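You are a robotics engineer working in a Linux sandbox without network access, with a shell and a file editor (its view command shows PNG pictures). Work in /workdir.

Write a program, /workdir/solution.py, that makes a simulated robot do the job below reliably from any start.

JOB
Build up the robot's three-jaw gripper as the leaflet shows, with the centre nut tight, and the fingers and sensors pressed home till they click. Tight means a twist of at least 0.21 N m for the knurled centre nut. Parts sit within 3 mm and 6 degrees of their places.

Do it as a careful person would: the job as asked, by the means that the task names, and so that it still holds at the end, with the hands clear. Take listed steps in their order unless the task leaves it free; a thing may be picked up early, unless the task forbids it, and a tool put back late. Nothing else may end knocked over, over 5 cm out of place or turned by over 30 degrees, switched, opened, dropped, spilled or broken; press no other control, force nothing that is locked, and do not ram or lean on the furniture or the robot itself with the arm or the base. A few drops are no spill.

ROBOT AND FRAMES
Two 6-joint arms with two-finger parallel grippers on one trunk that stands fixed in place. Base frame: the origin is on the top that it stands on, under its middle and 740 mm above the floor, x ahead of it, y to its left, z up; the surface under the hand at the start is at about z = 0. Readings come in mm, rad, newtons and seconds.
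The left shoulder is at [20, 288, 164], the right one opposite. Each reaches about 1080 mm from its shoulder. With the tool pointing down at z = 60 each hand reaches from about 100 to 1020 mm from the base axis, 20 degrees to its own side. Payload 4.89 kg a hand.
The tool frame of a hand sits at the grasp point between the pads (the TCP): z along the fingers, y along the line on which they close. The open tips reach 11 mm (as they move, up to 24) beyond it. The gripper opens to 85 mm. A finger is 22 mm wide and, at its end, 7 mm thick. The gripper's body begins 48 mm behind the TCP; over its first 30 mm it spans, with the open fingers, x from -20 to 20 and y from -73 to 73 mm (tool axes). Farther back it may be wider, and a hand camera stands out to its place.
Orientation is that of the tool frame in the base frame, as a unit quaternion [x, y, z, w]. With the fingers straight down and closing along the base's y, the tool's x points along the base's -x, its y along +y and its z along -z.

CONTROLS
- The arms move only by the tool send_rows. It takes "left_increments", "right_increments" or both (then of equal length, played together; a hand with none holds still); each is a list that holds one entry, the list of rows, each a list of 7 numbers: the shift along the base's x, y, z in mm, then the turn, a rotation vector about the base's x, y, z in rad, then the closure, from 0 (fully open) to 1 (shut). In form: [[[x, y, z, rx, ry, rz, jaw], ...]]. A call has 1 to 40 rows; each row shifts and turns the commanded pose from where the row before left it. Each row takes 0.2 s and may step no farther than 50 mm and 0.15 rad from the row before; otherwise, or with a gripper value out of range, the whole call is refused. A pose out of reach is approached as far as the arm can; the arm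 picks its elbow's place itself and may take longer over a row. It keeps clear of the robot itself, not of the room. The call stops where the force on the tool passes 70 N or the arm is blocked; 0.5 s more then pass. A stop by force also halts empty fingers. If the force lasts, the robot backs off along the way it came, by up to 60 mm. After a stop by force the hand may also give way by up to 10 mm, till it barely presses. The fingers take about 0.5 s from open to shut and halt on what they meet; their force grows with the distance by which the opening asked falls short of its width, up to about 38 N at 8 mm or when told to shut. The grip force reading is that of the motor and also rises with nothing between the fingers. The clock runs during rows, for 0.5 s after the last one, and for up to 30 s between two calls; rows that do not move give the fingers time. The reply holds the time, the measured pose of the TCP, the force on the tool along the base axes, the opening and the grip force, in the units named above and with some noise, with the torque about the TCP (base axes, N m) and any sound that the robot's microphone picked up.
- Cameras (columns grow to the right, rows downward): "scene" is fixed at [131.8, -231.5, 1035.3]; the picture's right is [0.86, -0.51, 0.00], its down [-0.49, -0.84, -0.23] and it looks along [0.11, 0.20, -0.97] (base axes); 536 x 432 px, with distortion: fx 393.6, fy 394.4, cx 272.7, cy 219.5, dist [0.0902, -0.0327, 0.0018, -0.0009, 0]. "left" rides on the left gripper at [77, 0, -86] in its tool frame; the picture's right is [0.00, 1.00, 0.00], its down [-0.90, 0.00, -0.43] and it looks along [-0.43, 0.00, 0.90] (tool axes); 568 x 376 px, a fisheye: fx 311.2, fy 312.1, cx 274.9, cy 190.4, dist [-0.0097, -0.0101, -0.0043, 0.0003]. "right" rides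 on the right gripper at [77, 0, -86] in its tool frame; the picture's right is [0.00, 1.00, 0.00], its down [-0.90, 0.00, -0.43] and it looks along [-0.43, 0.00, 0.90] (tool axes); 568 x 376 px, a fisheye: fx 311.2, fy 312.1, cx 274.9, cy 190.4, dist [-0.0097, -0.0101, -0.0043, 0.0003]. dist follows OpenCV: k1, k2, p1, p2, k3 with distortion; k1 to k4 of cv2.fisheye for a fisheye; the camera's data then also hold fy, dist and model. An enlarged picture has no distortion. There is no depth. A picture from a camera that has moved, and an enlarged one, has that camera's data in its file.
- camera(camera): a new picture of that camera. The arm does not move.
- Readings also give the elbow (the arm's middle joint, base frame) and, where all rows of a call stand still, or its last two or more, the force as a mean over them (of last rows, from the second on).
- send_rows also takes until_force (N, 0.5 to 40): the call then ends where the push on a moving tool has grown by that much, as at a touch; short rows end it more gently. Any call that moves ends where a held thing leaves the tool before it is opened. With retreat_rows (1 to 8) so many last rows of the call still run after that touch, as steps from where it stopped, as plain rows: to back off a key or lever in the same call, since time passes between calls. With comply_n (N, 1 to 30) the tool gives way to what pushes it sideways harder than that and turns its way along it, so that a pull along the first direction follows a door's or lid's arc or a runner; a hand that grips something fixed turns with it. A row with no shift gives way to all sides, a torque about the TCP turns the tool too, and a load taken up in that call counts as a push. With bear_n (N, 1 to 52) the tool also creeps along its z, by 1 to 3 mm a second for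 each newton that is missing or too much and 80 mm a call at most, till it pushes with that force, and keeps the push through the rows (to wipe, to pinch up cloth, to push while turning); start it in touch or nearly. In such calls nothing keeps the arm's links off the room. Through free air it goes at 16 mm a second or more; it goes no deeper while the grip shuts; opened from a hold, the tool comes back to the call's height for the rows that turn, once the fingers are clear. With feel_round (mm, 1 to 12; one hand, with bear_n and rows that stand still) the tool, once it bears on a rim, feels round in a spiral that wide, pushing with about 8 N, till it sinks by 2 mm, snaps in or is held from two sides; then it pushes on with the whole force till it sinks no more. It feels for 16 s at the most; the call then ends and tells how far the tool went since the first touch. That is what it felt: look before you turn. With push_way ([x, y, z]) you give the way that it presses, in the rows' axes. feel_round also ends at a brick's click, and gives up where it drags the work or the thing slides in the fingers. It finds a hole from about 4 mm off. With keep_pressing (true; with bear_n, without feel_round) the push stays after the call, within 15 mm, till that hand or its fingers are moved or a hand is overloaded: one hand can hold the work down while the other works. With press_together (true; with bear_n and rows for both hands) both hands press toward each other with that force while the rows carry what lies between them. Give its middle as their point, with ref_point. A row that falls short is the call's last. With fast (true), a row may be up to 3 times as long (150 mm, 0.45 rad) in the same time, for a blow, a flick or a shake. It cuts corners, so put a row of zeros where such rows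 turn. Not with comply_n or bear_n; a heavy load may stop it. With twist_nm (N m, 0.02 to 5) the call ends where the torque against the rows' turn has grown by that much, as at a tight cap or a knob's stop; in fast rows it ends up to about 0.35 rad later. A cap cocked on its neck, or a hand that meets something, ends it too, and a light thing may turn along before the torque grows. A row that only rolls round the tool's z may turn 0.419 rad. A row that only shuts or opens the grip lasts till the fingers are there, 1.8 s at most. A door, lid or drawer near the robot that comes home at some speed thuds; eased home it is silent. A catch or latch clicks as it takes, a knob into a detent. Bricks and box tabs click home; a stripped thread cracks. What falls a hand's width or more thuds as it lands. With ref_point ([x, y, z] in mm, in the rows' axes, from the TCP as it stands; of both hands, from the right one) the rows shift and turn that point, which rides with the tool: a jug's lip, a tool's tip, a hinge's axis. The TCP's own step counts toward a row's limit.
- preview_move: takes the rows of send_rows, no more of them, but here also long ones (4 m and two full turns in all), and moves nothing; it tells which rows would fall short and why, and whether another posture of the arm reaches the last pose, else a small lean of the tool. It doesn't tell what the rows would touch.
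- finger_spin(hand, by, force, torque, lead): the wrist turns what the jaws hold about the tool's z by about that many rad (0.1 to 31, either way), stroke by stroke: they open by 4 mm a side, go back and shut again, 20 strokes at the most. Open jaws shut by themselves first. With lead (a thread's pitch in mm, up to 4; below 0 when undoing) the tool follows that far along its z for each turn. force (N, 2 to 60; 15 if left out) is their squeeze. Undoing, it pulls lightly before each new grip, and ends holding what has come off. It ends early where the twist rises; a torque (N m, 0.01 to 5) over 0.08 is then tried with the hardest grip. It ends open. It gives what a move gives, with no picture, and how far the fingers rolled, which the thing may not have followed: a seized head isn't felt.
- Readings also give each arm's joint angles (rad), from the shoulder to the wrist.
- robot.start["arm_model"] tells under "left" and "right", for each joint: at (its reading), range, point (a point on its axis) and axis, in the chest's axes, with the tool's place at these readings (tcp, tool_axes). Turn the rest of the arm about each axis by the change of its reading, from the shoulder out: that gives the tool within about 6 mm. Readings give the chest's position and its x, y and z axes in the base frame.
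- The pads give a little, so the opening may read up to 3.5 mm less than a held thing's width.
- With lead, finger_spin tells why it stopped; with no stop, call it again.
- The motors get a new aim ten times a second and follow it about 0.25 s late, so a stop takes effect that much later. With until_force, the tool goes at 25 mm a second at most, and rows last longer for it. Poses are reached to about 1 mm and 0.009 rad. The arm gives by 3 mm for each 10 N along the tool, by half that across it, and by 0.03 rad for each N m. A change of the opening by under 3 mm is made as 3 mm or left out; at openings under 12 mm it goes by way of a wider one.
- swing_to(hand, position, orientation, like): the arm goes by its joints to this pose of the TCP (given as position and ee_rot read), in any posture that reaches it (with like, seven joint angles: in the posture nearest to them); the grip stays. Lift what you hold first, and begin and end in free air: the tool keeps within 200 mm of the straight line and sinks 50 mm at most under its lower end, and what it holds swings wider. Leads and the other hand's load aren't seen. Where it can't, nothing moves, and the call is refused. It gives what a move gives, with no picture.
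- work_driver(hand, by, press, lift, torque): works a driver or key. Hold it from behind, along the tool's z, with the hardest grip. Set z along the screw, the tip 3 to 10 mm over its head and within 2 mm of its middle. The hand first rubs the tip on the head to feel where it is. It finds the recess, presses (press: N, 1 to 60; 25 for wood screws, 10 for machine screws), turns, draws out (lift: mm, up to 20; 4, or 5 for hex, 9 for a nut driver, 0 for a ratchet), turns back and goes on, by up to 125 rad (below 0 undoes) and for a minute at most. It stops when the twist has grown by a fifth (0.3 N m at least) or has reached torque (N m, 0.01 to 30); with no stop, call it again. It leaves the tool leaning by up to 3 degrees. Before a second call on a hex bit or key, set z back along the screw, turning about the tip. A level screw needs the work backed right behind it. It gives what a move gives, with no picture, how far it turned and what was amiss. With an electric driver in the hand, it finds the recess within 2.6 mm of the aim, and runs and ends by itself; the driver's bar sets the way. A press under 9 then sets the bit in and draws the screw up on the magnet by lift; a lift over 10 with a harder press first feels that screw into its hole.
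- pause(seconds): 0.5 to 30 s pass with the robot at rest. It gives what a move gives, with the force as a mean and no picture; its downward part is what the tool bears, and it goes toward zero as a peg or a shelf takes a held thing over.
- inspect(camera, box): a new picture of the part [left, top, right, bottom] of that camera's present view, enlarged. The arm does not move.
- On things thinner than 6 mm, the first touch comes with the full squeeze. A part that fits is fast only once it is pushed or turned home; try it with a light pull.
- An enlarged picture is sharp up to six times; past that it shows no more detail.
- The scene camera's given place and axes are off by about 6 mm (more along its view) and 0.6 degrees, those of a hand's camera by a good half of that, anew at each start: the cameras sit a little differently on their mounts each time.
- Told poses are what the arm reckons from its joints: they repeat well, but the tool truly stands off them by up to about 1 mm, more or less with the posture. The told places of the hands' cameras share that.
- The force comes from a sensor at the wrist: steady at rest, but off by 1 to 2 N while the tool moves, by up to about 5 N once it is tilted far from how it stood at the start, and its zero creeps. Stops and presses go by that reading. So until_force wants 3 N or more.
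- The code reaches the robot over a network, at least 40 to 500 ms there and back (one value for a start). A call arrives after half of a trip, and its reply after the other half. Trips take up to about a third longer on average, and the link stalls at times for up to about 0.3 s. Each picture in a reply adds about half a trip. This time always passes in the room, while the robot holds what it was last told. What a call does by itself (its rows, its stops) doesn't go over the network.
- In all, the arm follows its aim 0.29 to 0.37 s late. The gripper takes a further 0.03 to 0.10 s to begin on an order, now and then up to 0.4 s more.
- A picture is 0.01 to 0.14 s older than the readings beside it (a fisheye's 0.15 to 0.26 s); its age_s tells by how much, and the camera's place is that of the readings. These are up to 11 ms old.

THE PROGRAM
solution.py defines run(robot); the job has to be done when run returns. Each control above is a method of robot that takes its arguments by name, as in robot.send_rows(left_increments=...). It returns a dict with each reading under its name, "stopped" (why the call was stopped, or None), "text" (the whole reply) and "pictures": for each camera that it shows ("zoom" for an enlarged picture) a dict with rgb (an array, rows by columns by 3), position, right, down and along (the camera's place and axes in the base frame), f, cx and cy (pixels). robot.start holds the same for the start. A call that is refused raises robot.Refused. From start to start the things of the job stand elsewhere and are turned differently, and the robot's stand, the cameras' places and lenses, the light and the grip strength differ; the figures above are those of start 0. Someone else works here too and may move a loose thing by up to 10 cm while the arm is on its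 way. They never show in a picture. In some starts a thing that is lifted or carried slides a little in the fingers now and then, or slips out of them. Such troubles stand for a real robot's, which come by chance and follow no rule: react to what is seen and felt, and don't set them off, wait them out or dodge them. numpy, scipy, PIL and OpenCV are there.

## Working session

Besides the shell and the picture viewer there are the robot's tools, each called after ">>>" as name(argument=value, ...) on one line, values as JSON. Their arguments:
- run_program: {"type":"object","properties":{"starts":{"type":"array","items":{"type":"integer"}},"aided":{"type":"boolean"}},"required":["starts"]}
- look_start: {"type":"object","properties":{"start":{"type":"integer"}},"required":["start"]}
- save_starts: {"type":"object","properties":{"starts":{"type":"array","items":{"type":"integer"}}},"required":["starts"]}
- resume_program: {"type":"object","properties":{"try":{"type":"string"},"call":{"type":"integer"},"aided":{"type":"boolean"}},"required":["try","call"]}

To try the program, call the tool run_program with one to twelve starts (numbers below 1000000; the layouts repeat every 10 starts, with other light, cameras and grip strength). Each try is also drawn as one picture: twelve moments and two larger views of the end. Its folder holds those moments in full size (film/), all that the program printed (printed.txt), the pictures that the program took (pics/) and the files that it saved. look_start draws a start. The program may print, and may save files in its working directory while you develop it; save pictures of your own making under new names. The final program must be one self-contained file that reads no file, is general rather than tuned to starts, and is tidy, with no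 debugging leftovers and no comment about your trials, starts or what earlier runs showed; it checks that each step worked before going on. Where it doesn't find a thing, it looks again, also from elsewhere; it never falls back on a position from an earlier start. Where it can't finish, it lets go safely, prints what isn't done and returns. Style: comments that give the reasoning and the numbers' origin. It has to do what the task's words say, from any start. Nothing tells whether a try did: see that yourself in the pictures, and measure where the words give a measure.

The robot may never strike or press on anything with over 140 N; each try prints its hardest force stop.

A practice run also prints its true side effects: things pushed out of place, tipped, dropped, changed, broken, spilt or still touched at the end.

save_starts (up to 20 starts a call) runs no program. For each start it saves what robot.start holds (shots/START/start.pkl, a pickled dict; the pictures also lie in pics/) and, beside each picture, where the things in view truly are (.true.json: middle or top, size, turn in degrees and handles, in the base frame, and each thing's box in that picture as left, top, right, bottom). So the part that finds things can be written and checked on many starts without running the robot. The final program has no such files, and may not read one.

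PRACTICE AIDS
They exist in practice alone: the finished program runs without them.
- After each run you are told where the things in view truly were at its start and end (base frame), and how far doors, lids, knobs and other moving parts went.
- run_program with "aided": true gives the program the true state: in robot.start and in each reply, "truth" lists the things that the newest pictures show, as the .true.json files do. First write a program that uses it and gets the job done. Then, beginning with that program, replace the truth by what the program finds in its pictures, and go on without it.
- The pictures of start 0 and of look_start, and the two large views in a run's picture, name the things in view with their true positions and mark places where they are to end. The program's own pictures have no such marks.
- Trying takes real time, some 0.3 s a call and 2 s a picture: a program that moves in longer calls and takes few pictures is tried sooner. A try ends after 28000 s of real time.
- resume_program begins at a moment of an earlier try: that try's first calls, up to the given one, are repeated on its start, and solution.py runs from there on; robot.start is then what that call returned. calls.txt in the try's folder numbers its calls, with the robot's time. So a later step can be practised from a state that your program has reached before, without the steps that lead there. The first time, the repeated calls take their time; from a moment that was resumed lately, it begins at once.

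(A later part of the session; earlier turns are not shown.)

View /tmp/m.png

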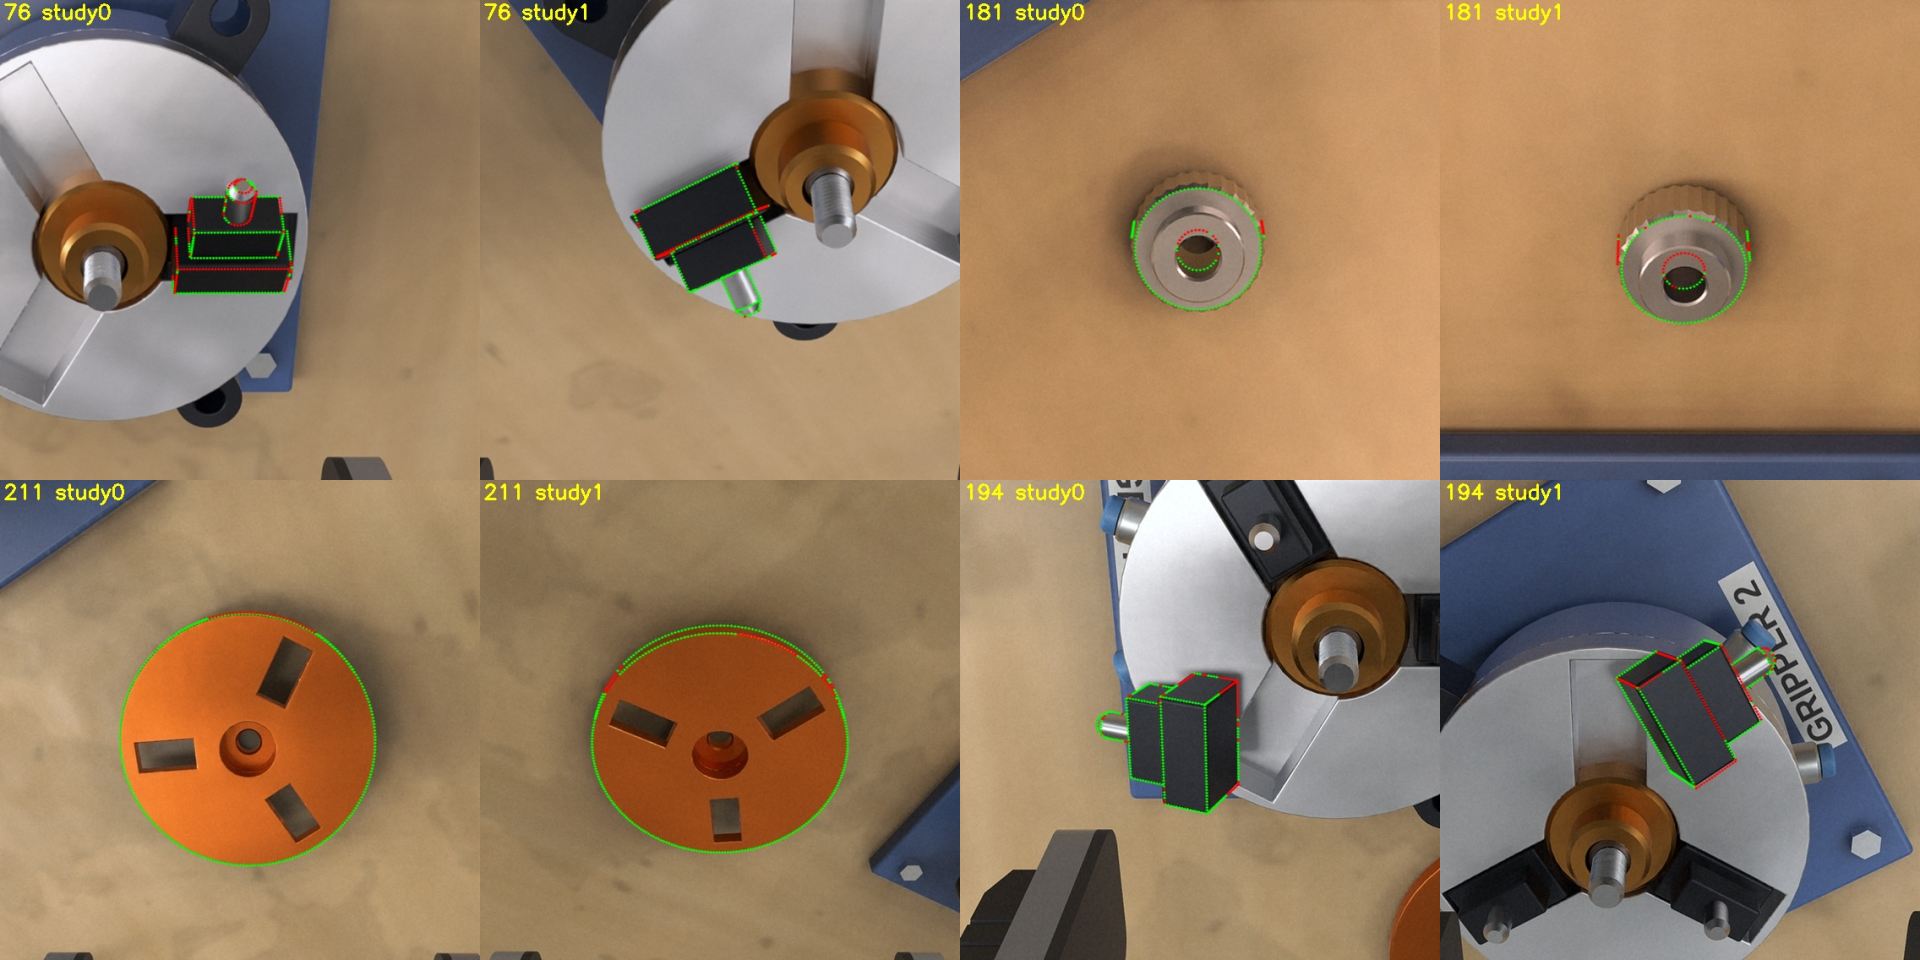

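```bash
cd /workdir && wc src/*.py && cat mk.sh && cat src/10_geometry.py src/20_parts.py
```

```text
  193  1082  8032 src/10_geometry.py
  161  1091  7948 src/20_parts.py
  240  1805 13608 src/30_vision.py
  175   962  8226 src/40_arm.py
  154  1151  9393 src/50_bench.py
  632  4215 34165 src/60_job.py
 1555 10306 81372 total
#!/bin/bash
# ./mk.sh            -> final build (DEV lines stripped);  ./mk.sh dev/hooks.py [more] -> dev build
cd /workdir
if [ $# -eq 0 ]; then cat src/*.py | grep -v '#DEV$' > solution.py; else cat src/*.py "$@" > solution.py; fi
python3 -m py_compile solution.py
from dataclasses import dataclass
from functools import lru_cache
from itertools import product

import cv2
import numpy as np
from scipy.optimize import least_squares
from scipy.spatial.transform import Rotation

inv = np.linalg.inv
norm = np.linalg.norm
rad = np.radians
UP = np.array([0, 0, 1.0])


class Setback(Exception):
    """A step did not work out; it may be tried again."""


class NotFound(Setback):
    """The whole bench has been searched in vain."""


# ---------------------------------------------------------------- geometry

def frame(at=(0, 0, 0), turn=(0, 0, 0)):
    """A 4 x 4 pose from a position and a rotation vector."""
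    pose = np.eye(4)
    pose[:3, :3] = cv2.Rodrigues(np.array(turn, float))[0]
    pose[:3, 3] = at
    return pose


def upright(at=(0, 0, 0), yaw=0.0):
    return frame(at, (0, 0, yaw))


def apply(pose, points):
    return np.asarray(points, float) @ pose[:3, :3].T + pose[:3, 3]


def raised(pose, by):
    return frame((0, 0, by)) @ pose


def rotvec(pose):
    return Rotation.from_matrix(pose[:3, :3]).as_rotvec()


def yaw_of(pose):
    return np.arctan2(pose[1, 0] - pose[0, 1], pose[0, 0] + pose[1, 1])


def tilt_of(pose):
    return np.arccos(np.clip(pose[2, 2], -1, 1))


def unit(vector):
    return vector / norm(vector)


def wrapped(angle, period=2 * np.pi):
    return (angle + period / 2) % period - period / 2


def polar(radius, angle, z=0.0):
    return np.array([radius * np.cos(angle), radius * np.sin(angle), z])


def around(count):
    """So many angles, evenly over a full turn."""
    return np.arange(count) * 2 * np.pi / count


class Shape:
    """A thing as cones and boxes, which hide and obstruct, and the edges seen on it."""

    def __init__(self, pitch):
        self.pitch = pitch              # mm between the points along an edge
        self.cones, self.boxes = [], []
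        self.points, self.ways = np.zeros((0, 3)), np.zeros((0, 3))
        self.bevels = np.zeros((0, 2, 3))   # of a rounded edge: its radius times its faces' normals

    def _add(self, points, ways, bevel=0.0):
        self.points = np.vstack([self.points, points])
        self.ways = np.vstack([self.ways, ways])
        self.bevels = np.vstack([self.bevels, np.broadcast_to(bevel, (len(points), 2, 3))])
        return self

    def _line(self, start, end):
        span = np.subtract(end, start, dtype=float)
        count = max(1, round(norm(span) / self.pitch))
        return (start + np.outer((np.arange(count) + 0.5) / count, span),
                np.tile(span / norm(span), (count, 1)))

    def path(self, corners):
        for start, end in zip(corners[:-1], corners[1:]):
            self._add(*self._line(start, end))
        return self

    def arc(self, radius, z, at=(0, 0), start=0.0, end=2 * np.pi):
        count = max(1, round(radius * (end - start) / self.pitch))
        a = start + (np.arange(count) + 0.5) / count * (end - start)
        return self._add(np.c_[at[0] + radius * np.cos(a), at[1] + radius * np.sin(a), 0 * a + z],
                         np.c_[-np.sin(a), np.cos(a), 0 * a])

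    def turned(self, profile, at=(0, 0), rims=True):
        """A solid of revolution from (radius, z) pairs, bottom first."""
        for radius, z in profile if rims else ():
            self.arc(radius, z, at)
        for (r0, z0), (r1, z1) in zip(profile[:-1], profile[1:]):
            if z1 > z0:
                self.cones.append((at[0], at[1], r0, z0, r1, z1))
        return self

    def block(self, low, high, rims=True, bevel=0.0):
        low, high = np.minimum(low, high), np.maximum(low, high)
        self.boxes.append((low, high))
        for axis, signs in product(range(3) if rims else (), product((-1, 1), repeat=2)):
            along, faces = np.eye(3)[axis], np.delete(np.eye(3), axis, 0) * np.c_[list(signs)]
            ends = [(low + high + (faces.sum(0) + end * along) * (high - low)) / 2 for end in (-1, 1)]
            self._add(*self._line(*ends), bevel * faces)
        return self

    def edges(self, eye):
        """Points and directions of the edges and outlines that show from the eye."""
        # A rounded edge shows in its middle if both its faces do, else where the eye grazes it.
        facing = np.einsum("nij,nj->ni", self.bevels, eye - self.points)
        mix = np.where((facing > 0).all(1, keepdims=True), 1, np.abs(facing[:, ::-1]) + 1e-9)
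        inset = np.einsum("ni,nij->nj", mix / norm(mix, axis=1, keepdims=True) - 1, self.bevels)
        points, ways = [self.points], [self.ways]
        for x, y, r0, z0, r1, z1 in self.cones:
            # A cone's outline is where its normal is square to the line of sight.
            reach = r0 + (r1 - r0) / (z1 - z0) * (eye[2] - z0)
            off_axis = np.hypot(eye[0] - x, eye[1] - y)
            if abs(reach) < off_axis:
                for side in (-1, 1):
                    a = np.arctan2(eye[1] - y, eye[0] - x) + side * np.arccos(reach / off_axis)
                    line = self._line(polar(r0, a, z0) + (x, y, 0), polar(r1, a, z1) + (x, y, 0))
                    points.append(line[0])
                    ways.append(line[1])
        points, ways = np.vstack(points), np.vstack(ways)
        seen = ~self.hides(points, eye)
        points[:len(inset)] += inset
        return points[seen], ways[seen]

    def hides(self, points, eye, skin=0.08):
        """Which points lie behind the solids, each shrunk by skin, as seen from the eye."""
        ray = eye - points
        ray[np.abs(ray) < 1e-9] = 1e-9
        hidden = np.zeros(len(points), bool)
        for low, high in self.boxes:
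            a, b = (low + skin - points) / ray, (high - skin - points) / ray
            hidden |= np.minimum(a, b).max(1).clip(0) < np.maximum(a, b).min(1).clip(None, 1)
        for x, y, r0, z0, r1, z1 in self.cones:
            a, b = (np.array([[z0 + skin], [z1 - skin]]) - points[:, 2]) / ray[:, 2]
            enter, leave = np.minimum(a, b).clip(0), np.maximum(a, b).clip(None, 1)
            slope = (r1 - r0) / (z1 - z0)
            u, v = points[:, 0] - x, points[:, 1] - y
            r, dr = r0 - skin + slope * (points[:, 2] - z0), slope * ray[:, 2]
            # Along the ray, distance from the axis squared less radius squared is a parabola.
            square = ray[:, 0] ** 2 + ray[:, 1] ** 2 - dr ** 2
            linear = u * ray[:, 0] + v * ray[:, 1] - r * dr
            t = np.array([enter, leave, np.clip(-linear / square.clip(1e-9), enter, leave)])
            inside = (square * t * t + 2 * linear * t + u * u + v * v - r * r).min(0) < 0
            hidden |= (enter < leave) & inside
        return hidden

    def skin(self, pitch):
        """Points on the solids' surfaces, about pitch mm apart."""
        points = []
        for low, high in self.boxes:
            lines = [np.linspace(a, b, 2 + int((b - a) / pitch)) for a, b in zip(low, high)]
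            grid = np.stack(np.meshgrid(*lines), -1).reshape(-1, 3)
            points += list(grid[((grid == low) | (grid == high)).any(1)])
        for x, y, r0, z0, r1, z1 in self.cones:
            for radius, z in np.linspace((r0, z0), (r1, z1), 2 + int((z1 - z0) / pitch)):
                points += [polar(radius, a, z) + (x, y, 0) for a in around(24)]
        return np.array(points)

    def gap(self, points):
        """The least distance from the points to the solids; below 0 inside one."""
        outside = [np.maximum(low - points, points - high) for low, high in self.boxes]
        for x, y, r0, z0, r1, z1 in self.cones:
            outside.append(np.c_[np.hypot(points[:, 0] - x, points[:, 1] - y) - max(r0, r1),
                                 np.maximum(z0 - points[:, 2], points[:, 2] - z1)])
        return min((norm(d.clip(0), axis=1) + d.max(1).clip(None, 0)).min() for d in outside)


def hidden(things, points, eye, margin):
    """Which points lie behind any of the (shape, pose) things, each grown by the margin."""
    return np.any([shape.hides(apply(inv(at), points), apply(inv(at), eye), -margin) for shape, at in things], axis=0)

# ---------------------------------------------------------------- the parts
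# All sizes are in mm, measured by fitting these shapes to enlarged pictures from several
# sides (good to about 0.1 mm). A part's origin is the middle of its underside; the
# body's is the middle of its top face, with x along the slot between the two lugs.

TIGHT = 0.21            # N m, as the job asks
BODY_TOP = 68.0         # above the bench
PLATE_TOP = 10.0
SLOT_DEPTH = 12.0
STUD_TOP, COVER_TOP, COVER_DISC, JAW_TOP = 27.0, 18.3, 6.1, 9.0
JAW_RADIUS = 30.7       # the middle of the cover's windows
LUG_RADIUS, LUG_TOP = 57.5, -14.0
SLOTS = rad([0, 120, -120])
LUGS = rad([60, -60])


def oblong(x0, x1, y, z):
    return [(x0, -y, z), (x1, -y, z), (x1, y, z), (x0, y, z), (x0, -y, z)]


def body_shape():
    shape = Shape(1.3).arc(47.5, 0).turned([(47.5, -58), (47.5, 0)], rims=False)
    shape.turned([(5, 0), (5, 9.7), (4, 9.7), (4, 25.8), (2.9, STUD_TOP)], rims=False)
    shape.arc(2.9, STUD_TOP)
    # The plate's edges are rounded, so they show a little inside and below its corners.
    shape.block((-61, -74, -BODY_TOP), (61, 74, -58.7), rims=False)
    shape.path(oblong(-61.4, 61.4, 74.3, -58.6))
    # Bolt heads, label and air fittings: in the way, and not to be taken for loose parts.
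    for side in (-1, 1):
        for x in (-50, 50):
            shape.block((x - 7, side * 55, -58), (x + 7, side * 69, -54), rims=False)
        shape.block((-57, side * 12, -40), (-43, side * 25, -28), rims=False)
    shape.block((-60, -31, -58), (-46, 31, -55.5), rims=False)
    for a in SLOTS:
        shape.path(apply(upright(yaw=a), oblong(14.2, 44.75, 8.6, 0)[:4]))
        shape.arc(16.6, 0, start=a + rad(33), end=a + rad(87))
    for a in LUGS:
        at = polar(LUG_RADIUS, a)
        shape.arc(4.3, LUG_TOP, at).arc(8.8, LUG_TOP, at, a - rad(80), a + rad(80))
        shape.turned([(8.8, -36), (8.8, LUG_TOP)], at, rims=False)
    return shape


def cover_shape():
    shape = Shape(1.2).turned([(47.45, 0), (47.45, COVER_DISC), (16.9, COVER_DISC), (16.9, 17.4), (16, COVER_TOP)])
    for a in SLOTS:
        shape.path(apply(upright(yaw=a), oblong(19.7, 41.7, 5.8, COVER_DISC)))
    return shape.arc(5.2, COVER_TOP)


@dataclass(eq=False)
class Kind:
    """A sort of part: how it looks, how it is held and how it goes into its place."""

    name: str
    shape: Shape
    colour: str
    areas: tuple            # least and most mm2 that show in that colour
    folds: int = 0          # it looks the same after 1/folds of a turn; 0 if it is round
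    widths: tuple = ()      # between the pads, along its y and, if it can be held so too, its x
    tips: float = 0.0       # height of the fingertips on it: as deep a hold as its place allows
    aside: float = 0.0      # the pads stand this far off its axis, to clear what is beside its place
    waist: float = 0.0      # where it is taken once it has fallen: high on its stout portion, to leave room below
    rights: float = 0.0     # degrees of tilt from which it safely settles on its foot: 2/3 of its tipping angle
    enter: float = 0.0      # height above its seat at which it first meets the assembly
    proud: float = 2.5      # if it comes to rest higher above its seat than this, it has caught on something
    clicks: bool = False    # it is a push fit
    stands: float = 0.0     # height of its underside where it is kept

    def __post_init__(self):
        self.skin = self.shape.skin(5)
        self.heart = UP * self.skin[:, 2].mean()
        self.radius = norm(self.skin[:, :2], axis=1).max()

    def extent(self, way):
        return (self.skin @ way).max()

    def attitudes(self):
        """All the ways in which it can be turned, near enough together for a fit to start from."""
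        return [upright(yaw=yaw) @ frame(turn=(0, tilt, 0)) @ upright(yaw=spin)
                for tilt in rad(np.arange(0, 181, 15)) for yaw in around(max(1, round(36 * np.sin(tilt))))
                for spin in around(12)[:12 // (self.folds or 12)]]


BODY = body_shape()
BLOCK = Kind("sensor block", Shape(1.0).block((-42, -20, 0), (42, 20, 24)),
             "grey", (1800, 6500), folds=2)
RING = Kind("wedge ring",
            Shape(0.8).turned([(16, 0), (16, 1)], rims=False).arc(5.4, 0).arc(5.4, 22.5)
            .turned([(15.95, 1), (15.95, 10.3), (14.8, 11.5), (10, 11.5), (10, 21.3), (8.8, 22.5)]),
            "bronze", (300, 1400), widths=(20,), tips=12.5, waist=7, rights=42, enter=STUD_TOP + SLOT_DEPTH)
JAW = Kind("base jaw",
           Shape(0.7).block((-13, -8, 0), (13, 8, 11), bevel=1).block((-9.8, -4.9, 9), (9.8, 4.9, 21), bevel=0.5)
           .path(oblong(-9.8, 9.8, 4.9, 11)).turned([(3, 21), (3, 29.1), (1.8, 31)]),
           "black", (150, 1100), folds=2, widths=(10, 19.5), tips=13, waist=7.5, rights=27, enter=SLOT_DEPTH)
COVER = Kind("slotted cover", cover_shape(),
             "orange", (2500, 9500), folds=3, widths=(34,), tips=9, aside=3, rights=42, enter=STUD_TOP)
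NUT = Kind("centre nut",
           Shape(0.8).turned([(9, 0), (9, 4.6), (13.8, 4.6), (13.8, 17), (12.9, 18)], rims=False)
           .arc(9, 0).arc(4.3, 0).arc(12.9, 18).arc(4.3, 18),
           "grey", (110, 1100), widths=(28,), tips=5.5, waist=11, rights=27,
           enter=STUD_TOP - COVER_TOP, proud=7.9)
FINGER = Kind("gripper finger",
              Shape(0.8).turned([(7.5, 0), (7.5, 11), (7.5, 23.5), (5, 26.5), (5, 41.2), (3.5, 43.5)]),
              "grey", (110, 1100), widths=(15,), tips=6, waist=21, rights=15, enter=10, clicks=True)
SENSOR = Kind("jaw sensor",
              Shape(0.8).turned([(2.7, 0), (3.9, 1.7), (3.9, 18.7)], rims=False).arc(3.9, 1.7)
              .turned([(7, 18.7), (7, 44), (5.5, 46), (3.8, 46), (3.8, 52.3), (3.4, 53)]),
              "yellow", (50, 650), widths=(14,), tips=25, aside=3.5, waist=39, rights=15,
              enter=18, clicks=True, stands=6)

# The leaflet's steps: what goes where on the body.
STEPS = ([(RING, upright((0, 0, -SLOT_DEPTH)))]
         + [(JAW, upright(polar(JAW_RADIUS, a, -SLOT_DEPTH), a)) for a in SLOTS]
         + [(COVER, upright()), (NUT, upright((0, 0, COVER_TOP)))]
         + [(FINGER, upright(polar(JAW_RADIUS, a, JAW_TOP), a)) for a in SLOTS]
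         + [(SENSOR, upright(polar(LUG_RADIUS, a, LUG_TOP - SENSOR.enter), a)) for a in LUGS])


@dataclass(eq=False)
class Part:
    """A thing in the room, and the share of its edges that were found: none if it is only a patch of colour."""

    kind: Kind
    pose: np.ndarray
    share: float = 0.0
    patch: np.ndarray = None    # the middle of its patch, taken to be as low as a lying part

    @property
    def heart(self):
        return apply(self.pose, self.kind.heart)

    @property
    def solid(self):
        return self.kind.shape, self.pose


def tip_reach(opening):
    """How far the fingertips stand beyond the TCP: the arc of their 57 mm links that
    gives the stated 11 mm when open and 24 mm when shut."""
    return np.sqrt(57.15 ** 2 - (opening / 2 - 5.8) ** 2) - 32.9


def hand_shape(opening):
    """The robot's own hand in the tool frame, from its stated sizes: pads, their brackets,
    links, palm, camera and wrist."""
    shape, tip, inner = Shape(1.0), tip_reach(opening), opening / 2
    for side in (-1, 1):
        shape.block((-11, side * inner, tip - 38), (11, side * (inner + 7), tip), rims=False)
        shape.block((-8, side * inner, tip - 38), (8, side * (inner + 16), tip - 7), rims=False)
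        shape.block((-19, side * inner, -48), (19, side * (inner + 38), tip - 38), rims=False)
    shape.block((-20, -60, -78), (20, 60, -48), rims=False)
    shape.block((0, -25, -135), (100, 25, -100), rims=False)
    return shape.turned([(45, -170), (45, -90)], rims=False)


@lru_cache(None)
def hand_points(opening):
    """Points all over the hand, with the camera's front, which hides nothing from its own lens."""
    return hand_shape(opening).block((55, -25, -100), (100, 25, -70), rims=False).skin(5.5)
```

```bash
cd /workdir && cat src/30_vision.py
```

```text
# ---------------------------------------------------------------- seeing

class View:
    """An enlarged (so undistorted) picture, the pose of the camera that took it, and the hand before it."""

    def __init__(self, picture, mount, hand=None):
        told = np.eye(4)
        axes = np.c_[picture["right"], picture["down"], picture["along"]]
        told[:3, :3], told[:3, 3] = Rotation.from_matrix(axes).as_matrix(), picture["position"]
        self.pose = told @ mount
        self.eye = self.pose[:3, 3]
        self.f, self.middle = picture["f"], np.array([picture["cx"], picture["cy"]])
        self.picture, self.rgb, self.hand = picture, picture["rgb"], hand
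        self.size = np.array(self.rgb.shape[1::-1])
        # The square root gives edges on black parts about the weight of those on bright ones.
        self.image = cv2.GaussianBlur(np.sqrt(self.rgb.astype(np.float32) + 4) * 20, (0, 0), 0.9)
        # Most of a picture is plain surface, so its median slope measures the grain.
        self.grain = max(0.4, np.median(norm(self.image[:, 2:] - self.image[:, :-2], axis=2)) / 2)
        self._maps = {}

    def project(self, points):
        local = apply(inv(self.pose), points)
        return local[..., :2] / local[..., 2:] * self.f + self.middle

    def on_plane(self, pixels, point, normal=UP):
        """Where the lines of sight of pixels meet a plane."""
        rays = (pixels - self.middle) / self.f @ self.pose[:3, :2].T + self.pose[:3, 2]
        return self.eye + rays * ((point - self.eye) @ normal / (rays @ normal))[..., None]

    def region(self, z, test):
        """The mask of the pixels whose points on the level z pass a test, made for every fourth one."""
        columns, rows = self.size // 4
        points = self.on_plane(4 * np.indices((rows, columns))[::-1].reshape(2, -1).T + 1.5, UP * z)
        return cv2.resize(test(points).reshape(rows, columns).astype(np.uint8), self.rgb.shape[1::-1]) > 0

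    def clear_of(self, things, z):
        """Where the level z shows past these things, with half a degree to spare."""
        return self.region(z + 2, lambda points: ~hidden(things, points, self.eye, rad(0.5) * (self.eye[2] - z)))

    def scale(self, point):
        """Pixels to the mm at a point."""
        return self.f / apply(inv(self.pose), point)[2]

    def outline(self, shape, pose, others):
        """The shape's edge points that show, with their pixels and normals in the picture."""
        points, ways = shape.edges(apply(inv(pose), self.eye))
        world = apply(pose, points)
        pixels = self.project(world)
        along = self.project(apply(pose, points + 0.1 * ways)) - pixels
        length = norm(along, axis=1)
        # An edge that is seen nearly end on is only a spot.
        seen = (((pixels > 4) & (pixels < self.size - 5)).all(1) & (length > 0.2 * length.max(initial=0))
                & ~hidden([*others, self.hand], world, self.eye, 0.1))
        return points[seen], pixels[seen], along[seen, ::-1] * (1, -1) / length[seen, None]

    def nearest_edges(self, pixels, normals, reach):
        """How far along each normal an edge lies, in pixels, and how sure it is (0 to 1)."""
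        steps = np.arange(-np.ceil(reach) - 2, np.ceil(reach) + 3)
        along = normals[:, ::-1] * (-1, 1)
        profile = 0
        for aside in (-3, -1, 1, 3):
            grid = ((pixels + aside * along)[:, None] + steps[:, None] * normals[:, None]).astype(np.float32)
            profile = profile + cv2.remap(self.image, grid, None, cv2.INTER_LINEAR,
                                          borderMode=cv2.BORDER_REPLICATE) / 4
        slope = norm(profile[:, 2:] - profile[:, :-2], axis=2) / 2 / self.grain
        before, here, after, steps = slope[:, :-2], slope[:, 1:-1], slope[:, 2:], steps[2:-2]
        merit = ((here >= before) & (here > after)) * here / (here + 6) * np.exp(-0.7 * (steps / reach) ** 2)
        best = np.arange(len(pixels)), merit.argmax(1)
        before, here, after = before[best], here[best], after[best]
        between = np.clip(0.5 * (before - after) / (before - 2 * here + after).clip(None, -1e-6), -0.5, 0.5)
        return steps[best[1]] + between, (merit[best] > 0) * here ** 4 / (here ** 4 + 1.8 ** 4)

    def edge_maps(self, shrink):
        """For eight directions, how much of an edge there is across them, in a smaller picture."""
        if shrink not in self._maps:
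            small = cv2.resize(self.image, None, fx=1 / shrink, fy=1 / shrink, interpolation=cv2.INTER_AREA)
            dx, dy = (cv2.Sobel(small, cv2.CV_32F, *order, scale=1 / 8) for order in ((1, 0), (0, 1)))
            slopes = np.array([norm(dx * np.cos(a) + dy * np.sin(a), axis=2)
                               for a in np.arange(8) * np.pi / 8], np.float32)
            across = (slopes - np.roll(slopes, 4, axis=0)).clip(0)
            across /= across + 3 + 2 * self.grain
            # Taking off the local mean keeps print and other busy patches from matching everything.
            self._maps[shrink] = np.array([cv2.GaussianBlur(m, (0, 0), 0.8) - 0.7 * cv2.blur(m, (15, 15))
                                           for m in across])
        return self._maps[shrink]


# How far, in mm, the steps of a fit look for edges: from a close start, a rough one, and without the last 0.3 mm.
NEAR = (1.5, 1.0, 0.6, 0.3, 0.2, 0.2)
FAR = (3, 3, 2, 2, 1.5, *NEAR)
LOOSE = (2, 1.5, 1.0, 0.7, 0.5, 0.5)
SURE = 0.55     # a right fit finds 0.65 (black jaws) to 0.95 of its edges, a wrong one under 0.5


def fit(views, shape, posed, sigma, others=(), reaches=NEAR, start=()):
    """Adjusts x so that the shape at posed(x, i) lies on the edges of each view i.

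    Robust Gauss-Newton steps, looking for edges within the reaches (mm) one after another;
    sigma is how far each x is expected to be from 0. It begins at 0, or as near as it can
    to the start poses. Returns x and the share of the edge points that found their edge."""
    sigma = np.array(sigma, float)
    x, share = np.zeros(len(sigma)), 0.0
    if len(start):
        x = least_squares(lambda x: np.concatenate(
            [x / sigma] + [apply(posed(x, i) - pose, shape.points[::40]).ravel() for i, pose in enumerate(start)]),
            x, x_scale=sigma).x
    for reach in reaches:
        slopes, misses, sure, widths = [], [], [], []
        for i, view in enumerate(views):
            pose = posed(x, i)
            points, pixels, normals = view.outline(shape, pose, others)
            if len(points) < 12:
                return x, 0.0
            width = max(reach * view.scale(pose[:3, 3]), 1.5 + 2 * reach)
            miss, weight = view.nearest_edges(pixels, normals, width)
            moved = [view.project(apply(posed(x + step, i), points)) for step in 1e-5 * np.eye(len(x))]
            slopes.append(((moved - pixels) * normals).sum(2).T / 1e-5)
            misses.append(miss)
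            sure.append(weight)
            widths.append(np.full(len(miss), width))
        slopes, misses, sure, widths = map(np.concatenate, (slopes, misses, sure, widths))
        step = np.zeros(len(x))
        for _ in range(6):
            # Neighbouring points err alike, so each counts as if it were good to 2 pixels only.
            weight = sure / (1 + ((misses - slopes @ step) / (0.4 * widths)) ** 2) ** 2 / 2 ** 2
            step = np.linalg.solve(slopes.T @ (slopes * weight[:, None]) + np.diag(sigma ** -2),
                                   slopes.T @ (weight * misses) - x / sigma ** 2)
        x = x + step
        # A part in plain view has 150 edge points or more; a few that match prove nothing.
        share = sure @ (np.abs(misses - slopes @ step) < 0.6 * widths) / max(len(sure), 90)
    return x, share


def refine(views, shape, pose, sigma, others=(), axes=None, **options):
    """Fits a pose near the given one. sigma: shifts along and turns about the axes (else the base's)."""
    pivot = frame(apply(pose, shape.points.mean(0) * (0, 0, 1)))
    if axes is not None:
        pivot[:3, :3] = axes[:3, :3]
    rest = inv(pivot) @ pose

    def posed(x, _=0):
        return pivot @ frame(x[:3], x[3:]) @ rest

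    x, share = fit(views, shape, posed, sigma, others, **options)
    return posed(x), share


def search(view, shape, guesses, span, others=(), normal=UP, keep=3, step=0.45):
    """Slides each guessed pose by up to span mm in a plane, in steps; returns the few that match best."""
    heart = shape.points.mean(0)
    scale = view.scale(apply(guesses[0], heart))
    shrink = max(1, round(step * scale))
    room = int(span * scale / shrink) + 1
    maps = np.pad(view.edge_maps(shrink), ((0, 0), (room, room + 2), (room, room + 2)))
    windows = np.lib.stride_tricks.sliding_window_view(maps, (2 * room + 1,) * 2, axis=(1, 2))
    found = []
    for pose in guesses:
        _, pixels, normals = view.outline(shape, pose, others)
        if len(pixels) < 30:
            continue
        thinned = slice(None, None, 1 + len(pixels) // 250)
        column, row = np.round((pixels[thinned] + 0.5) / shrink - 0.5).astype(int).T
        way = np.round(np.arctan2(normals[thinned, 1], normals[thinned, 0]) * 8 / np.pi).astype(int) % 8
        match = windows[way, row, column].sum(0) / (len(way) + 15)
        peaks = np.argwhere(match == cv2.dilate(match, None))
        middle = apply(pose, heart)
        for peak in peaks[np.argsort(match[tuple(peaks.T)])[-3:]]:
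            moved = view.on_plane(view.project(middle) + (peak[::-1] - room) * shrink, middle, normal)
            found.append((match[tuple(peak)], frame(moved - middle) @ pose))
    return [pose for _, pose in sorted(found, key=lambda entry: -entry[0])[:keep]]


def locate(view, shape, guesses, span, sigma, others=(), axes=None, keep=3, **options):
    """Fits the first guess and the best of a search. Returns the best pose and its share of edges found."""
    starts = [guesses[0]] + search(view, shape, guesses, span, others, UP if axes is None else axes[:3, 2], keep)
    return max((refine([view], shape, pose, sigma, others, axes, **options) for pose in starts),
               key=lambda entry: entry[1])


def colour_masks(view):
    """Which pixels have which colour. Ratios to the bench's wood cancel the light and the
    camera's colour cast; each limit lies about midway between the colours that it parts.
    In glare the blue plate is only bluish."""
    log = np.log(cv2.GaussianBlur(view.rgb.astype(np.float32), (0, 0), 1.0) + 8)
    wood = np.abs(log[..., 0] - log[..., 2] - 0.5) < 0.3
    if wood.mean() < 0.02:
        raise Setback("the bench does not show in the picture")
    red, green, blue = np.moveaxis(log - np.median(log[wood], axis=0), 2, 0)
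    warmth, redness = red - blue, red - green
    grey, vivid = (warmth < -0.2) & (warmth > -0.8), warmth > 0.35
    return {"grey": grey, "black": grey & (green < -0.7), "blue": warmth < -0.8, "bluish": warmth < -0.62,
            "yellow": vivid & (redness < 0.1), "orange": vivid & (redness > 0.45),
            "bronze": vivid & (redness > 0.1) & (redness < 0.45)}


def patches(view, mask, areas, z):
    """The mask's patches whose area at height z is in that range, as (middle pixel, rim on that plane)."""
    level = UP * z
    # Fringes and lines under about 3 mm wide are no things.
    fringe = 1 + 2 * max(1, int(1.5 * view.scale(view.on_plane(view.size / 2, level))))
    mask = cv2.morphologyEx(mask.astype(np.uint8), cv2.MORPH_OPEN,
                            cv2.getStructuringElement(cv2.MORPH_ELLIPSE, (fringe, fringe)))
    contours, family = cv2.findContours(mask, cv2.RETR_CCOMP, cv2.CHAIN_APPROX_NONE)
    for i, contour in enumerate(contours):
        rim = view.on_plane(contour[:, 0], level)[:, :2].astype(np.float32)
        if family[0, i, 3] < 0 and areas[0] < cv2.contourArea(rim) < areas[1]:
            yield contour[:, 0].mean(0), rim


def behind(view, pixel, kind, turn, floor):
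    """The pose of a part that shows around that pixel and rests on the floor (a height), turned so."""
    rest = raised(turn, floor + kind.extent(-turn[2, :3]))
    heart = apply(rest, kind.heart)
    return frame(view.on_plane(pixel, heart) - heart) @ rest


def find_standing(view, kinds, pixel, floors, others):
    """The part of these kinds that fits best around a pixel, standing on one of the floors."""
    found = []
    for kind, floor in product(kinds, floors):
        guesses = [behind(view, pixel, kind, upright(yaw=yaw), floor + kind.stands)
                   for yaw in around(90)[:90 // (kind.folds or 90)]]
        found.append(Part(kind, *locate(view, kind.shape, guesses, 10 + kind.radius / 4,
                                        (3, 3, 0.4, 0.002, 0.002, 0.1), others)))
    return max(found, key=lambda part: part.share)


def find_fallen(views, kind, spot, floor, others):
    """Likely poses of a part near a spot, turned any way: found in one view, fitted in both."""
    free = (4, 4, 4, 0.2, 0.2, 0.2)
    for first, second in (views, views[::-1]):
        guesses = [behind(first, first.project(spot), kind, turn, floor) for turn in kind.attitudes()]
        fits = [refine([first], kind.shape, pose, free, others, reaches=FAR)
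                for pose in search(first, kind.shape, guesses, 16, others, keep=14, step=0.8)]
        for pose, _ in sorted(fits, key=lambda entry: -entry[1])[:5]:
            sight = unit(spot - first.eye)
            depths = [frame(sight * along) @ pose for along in range(-16, 11, 2)]
            for pose in search(second, kind.shape, depths, 1.5, others, keep=1):
                yield Part(kind, *refine(views, kind.shape, pose, free, others, reaches=FAR))
```

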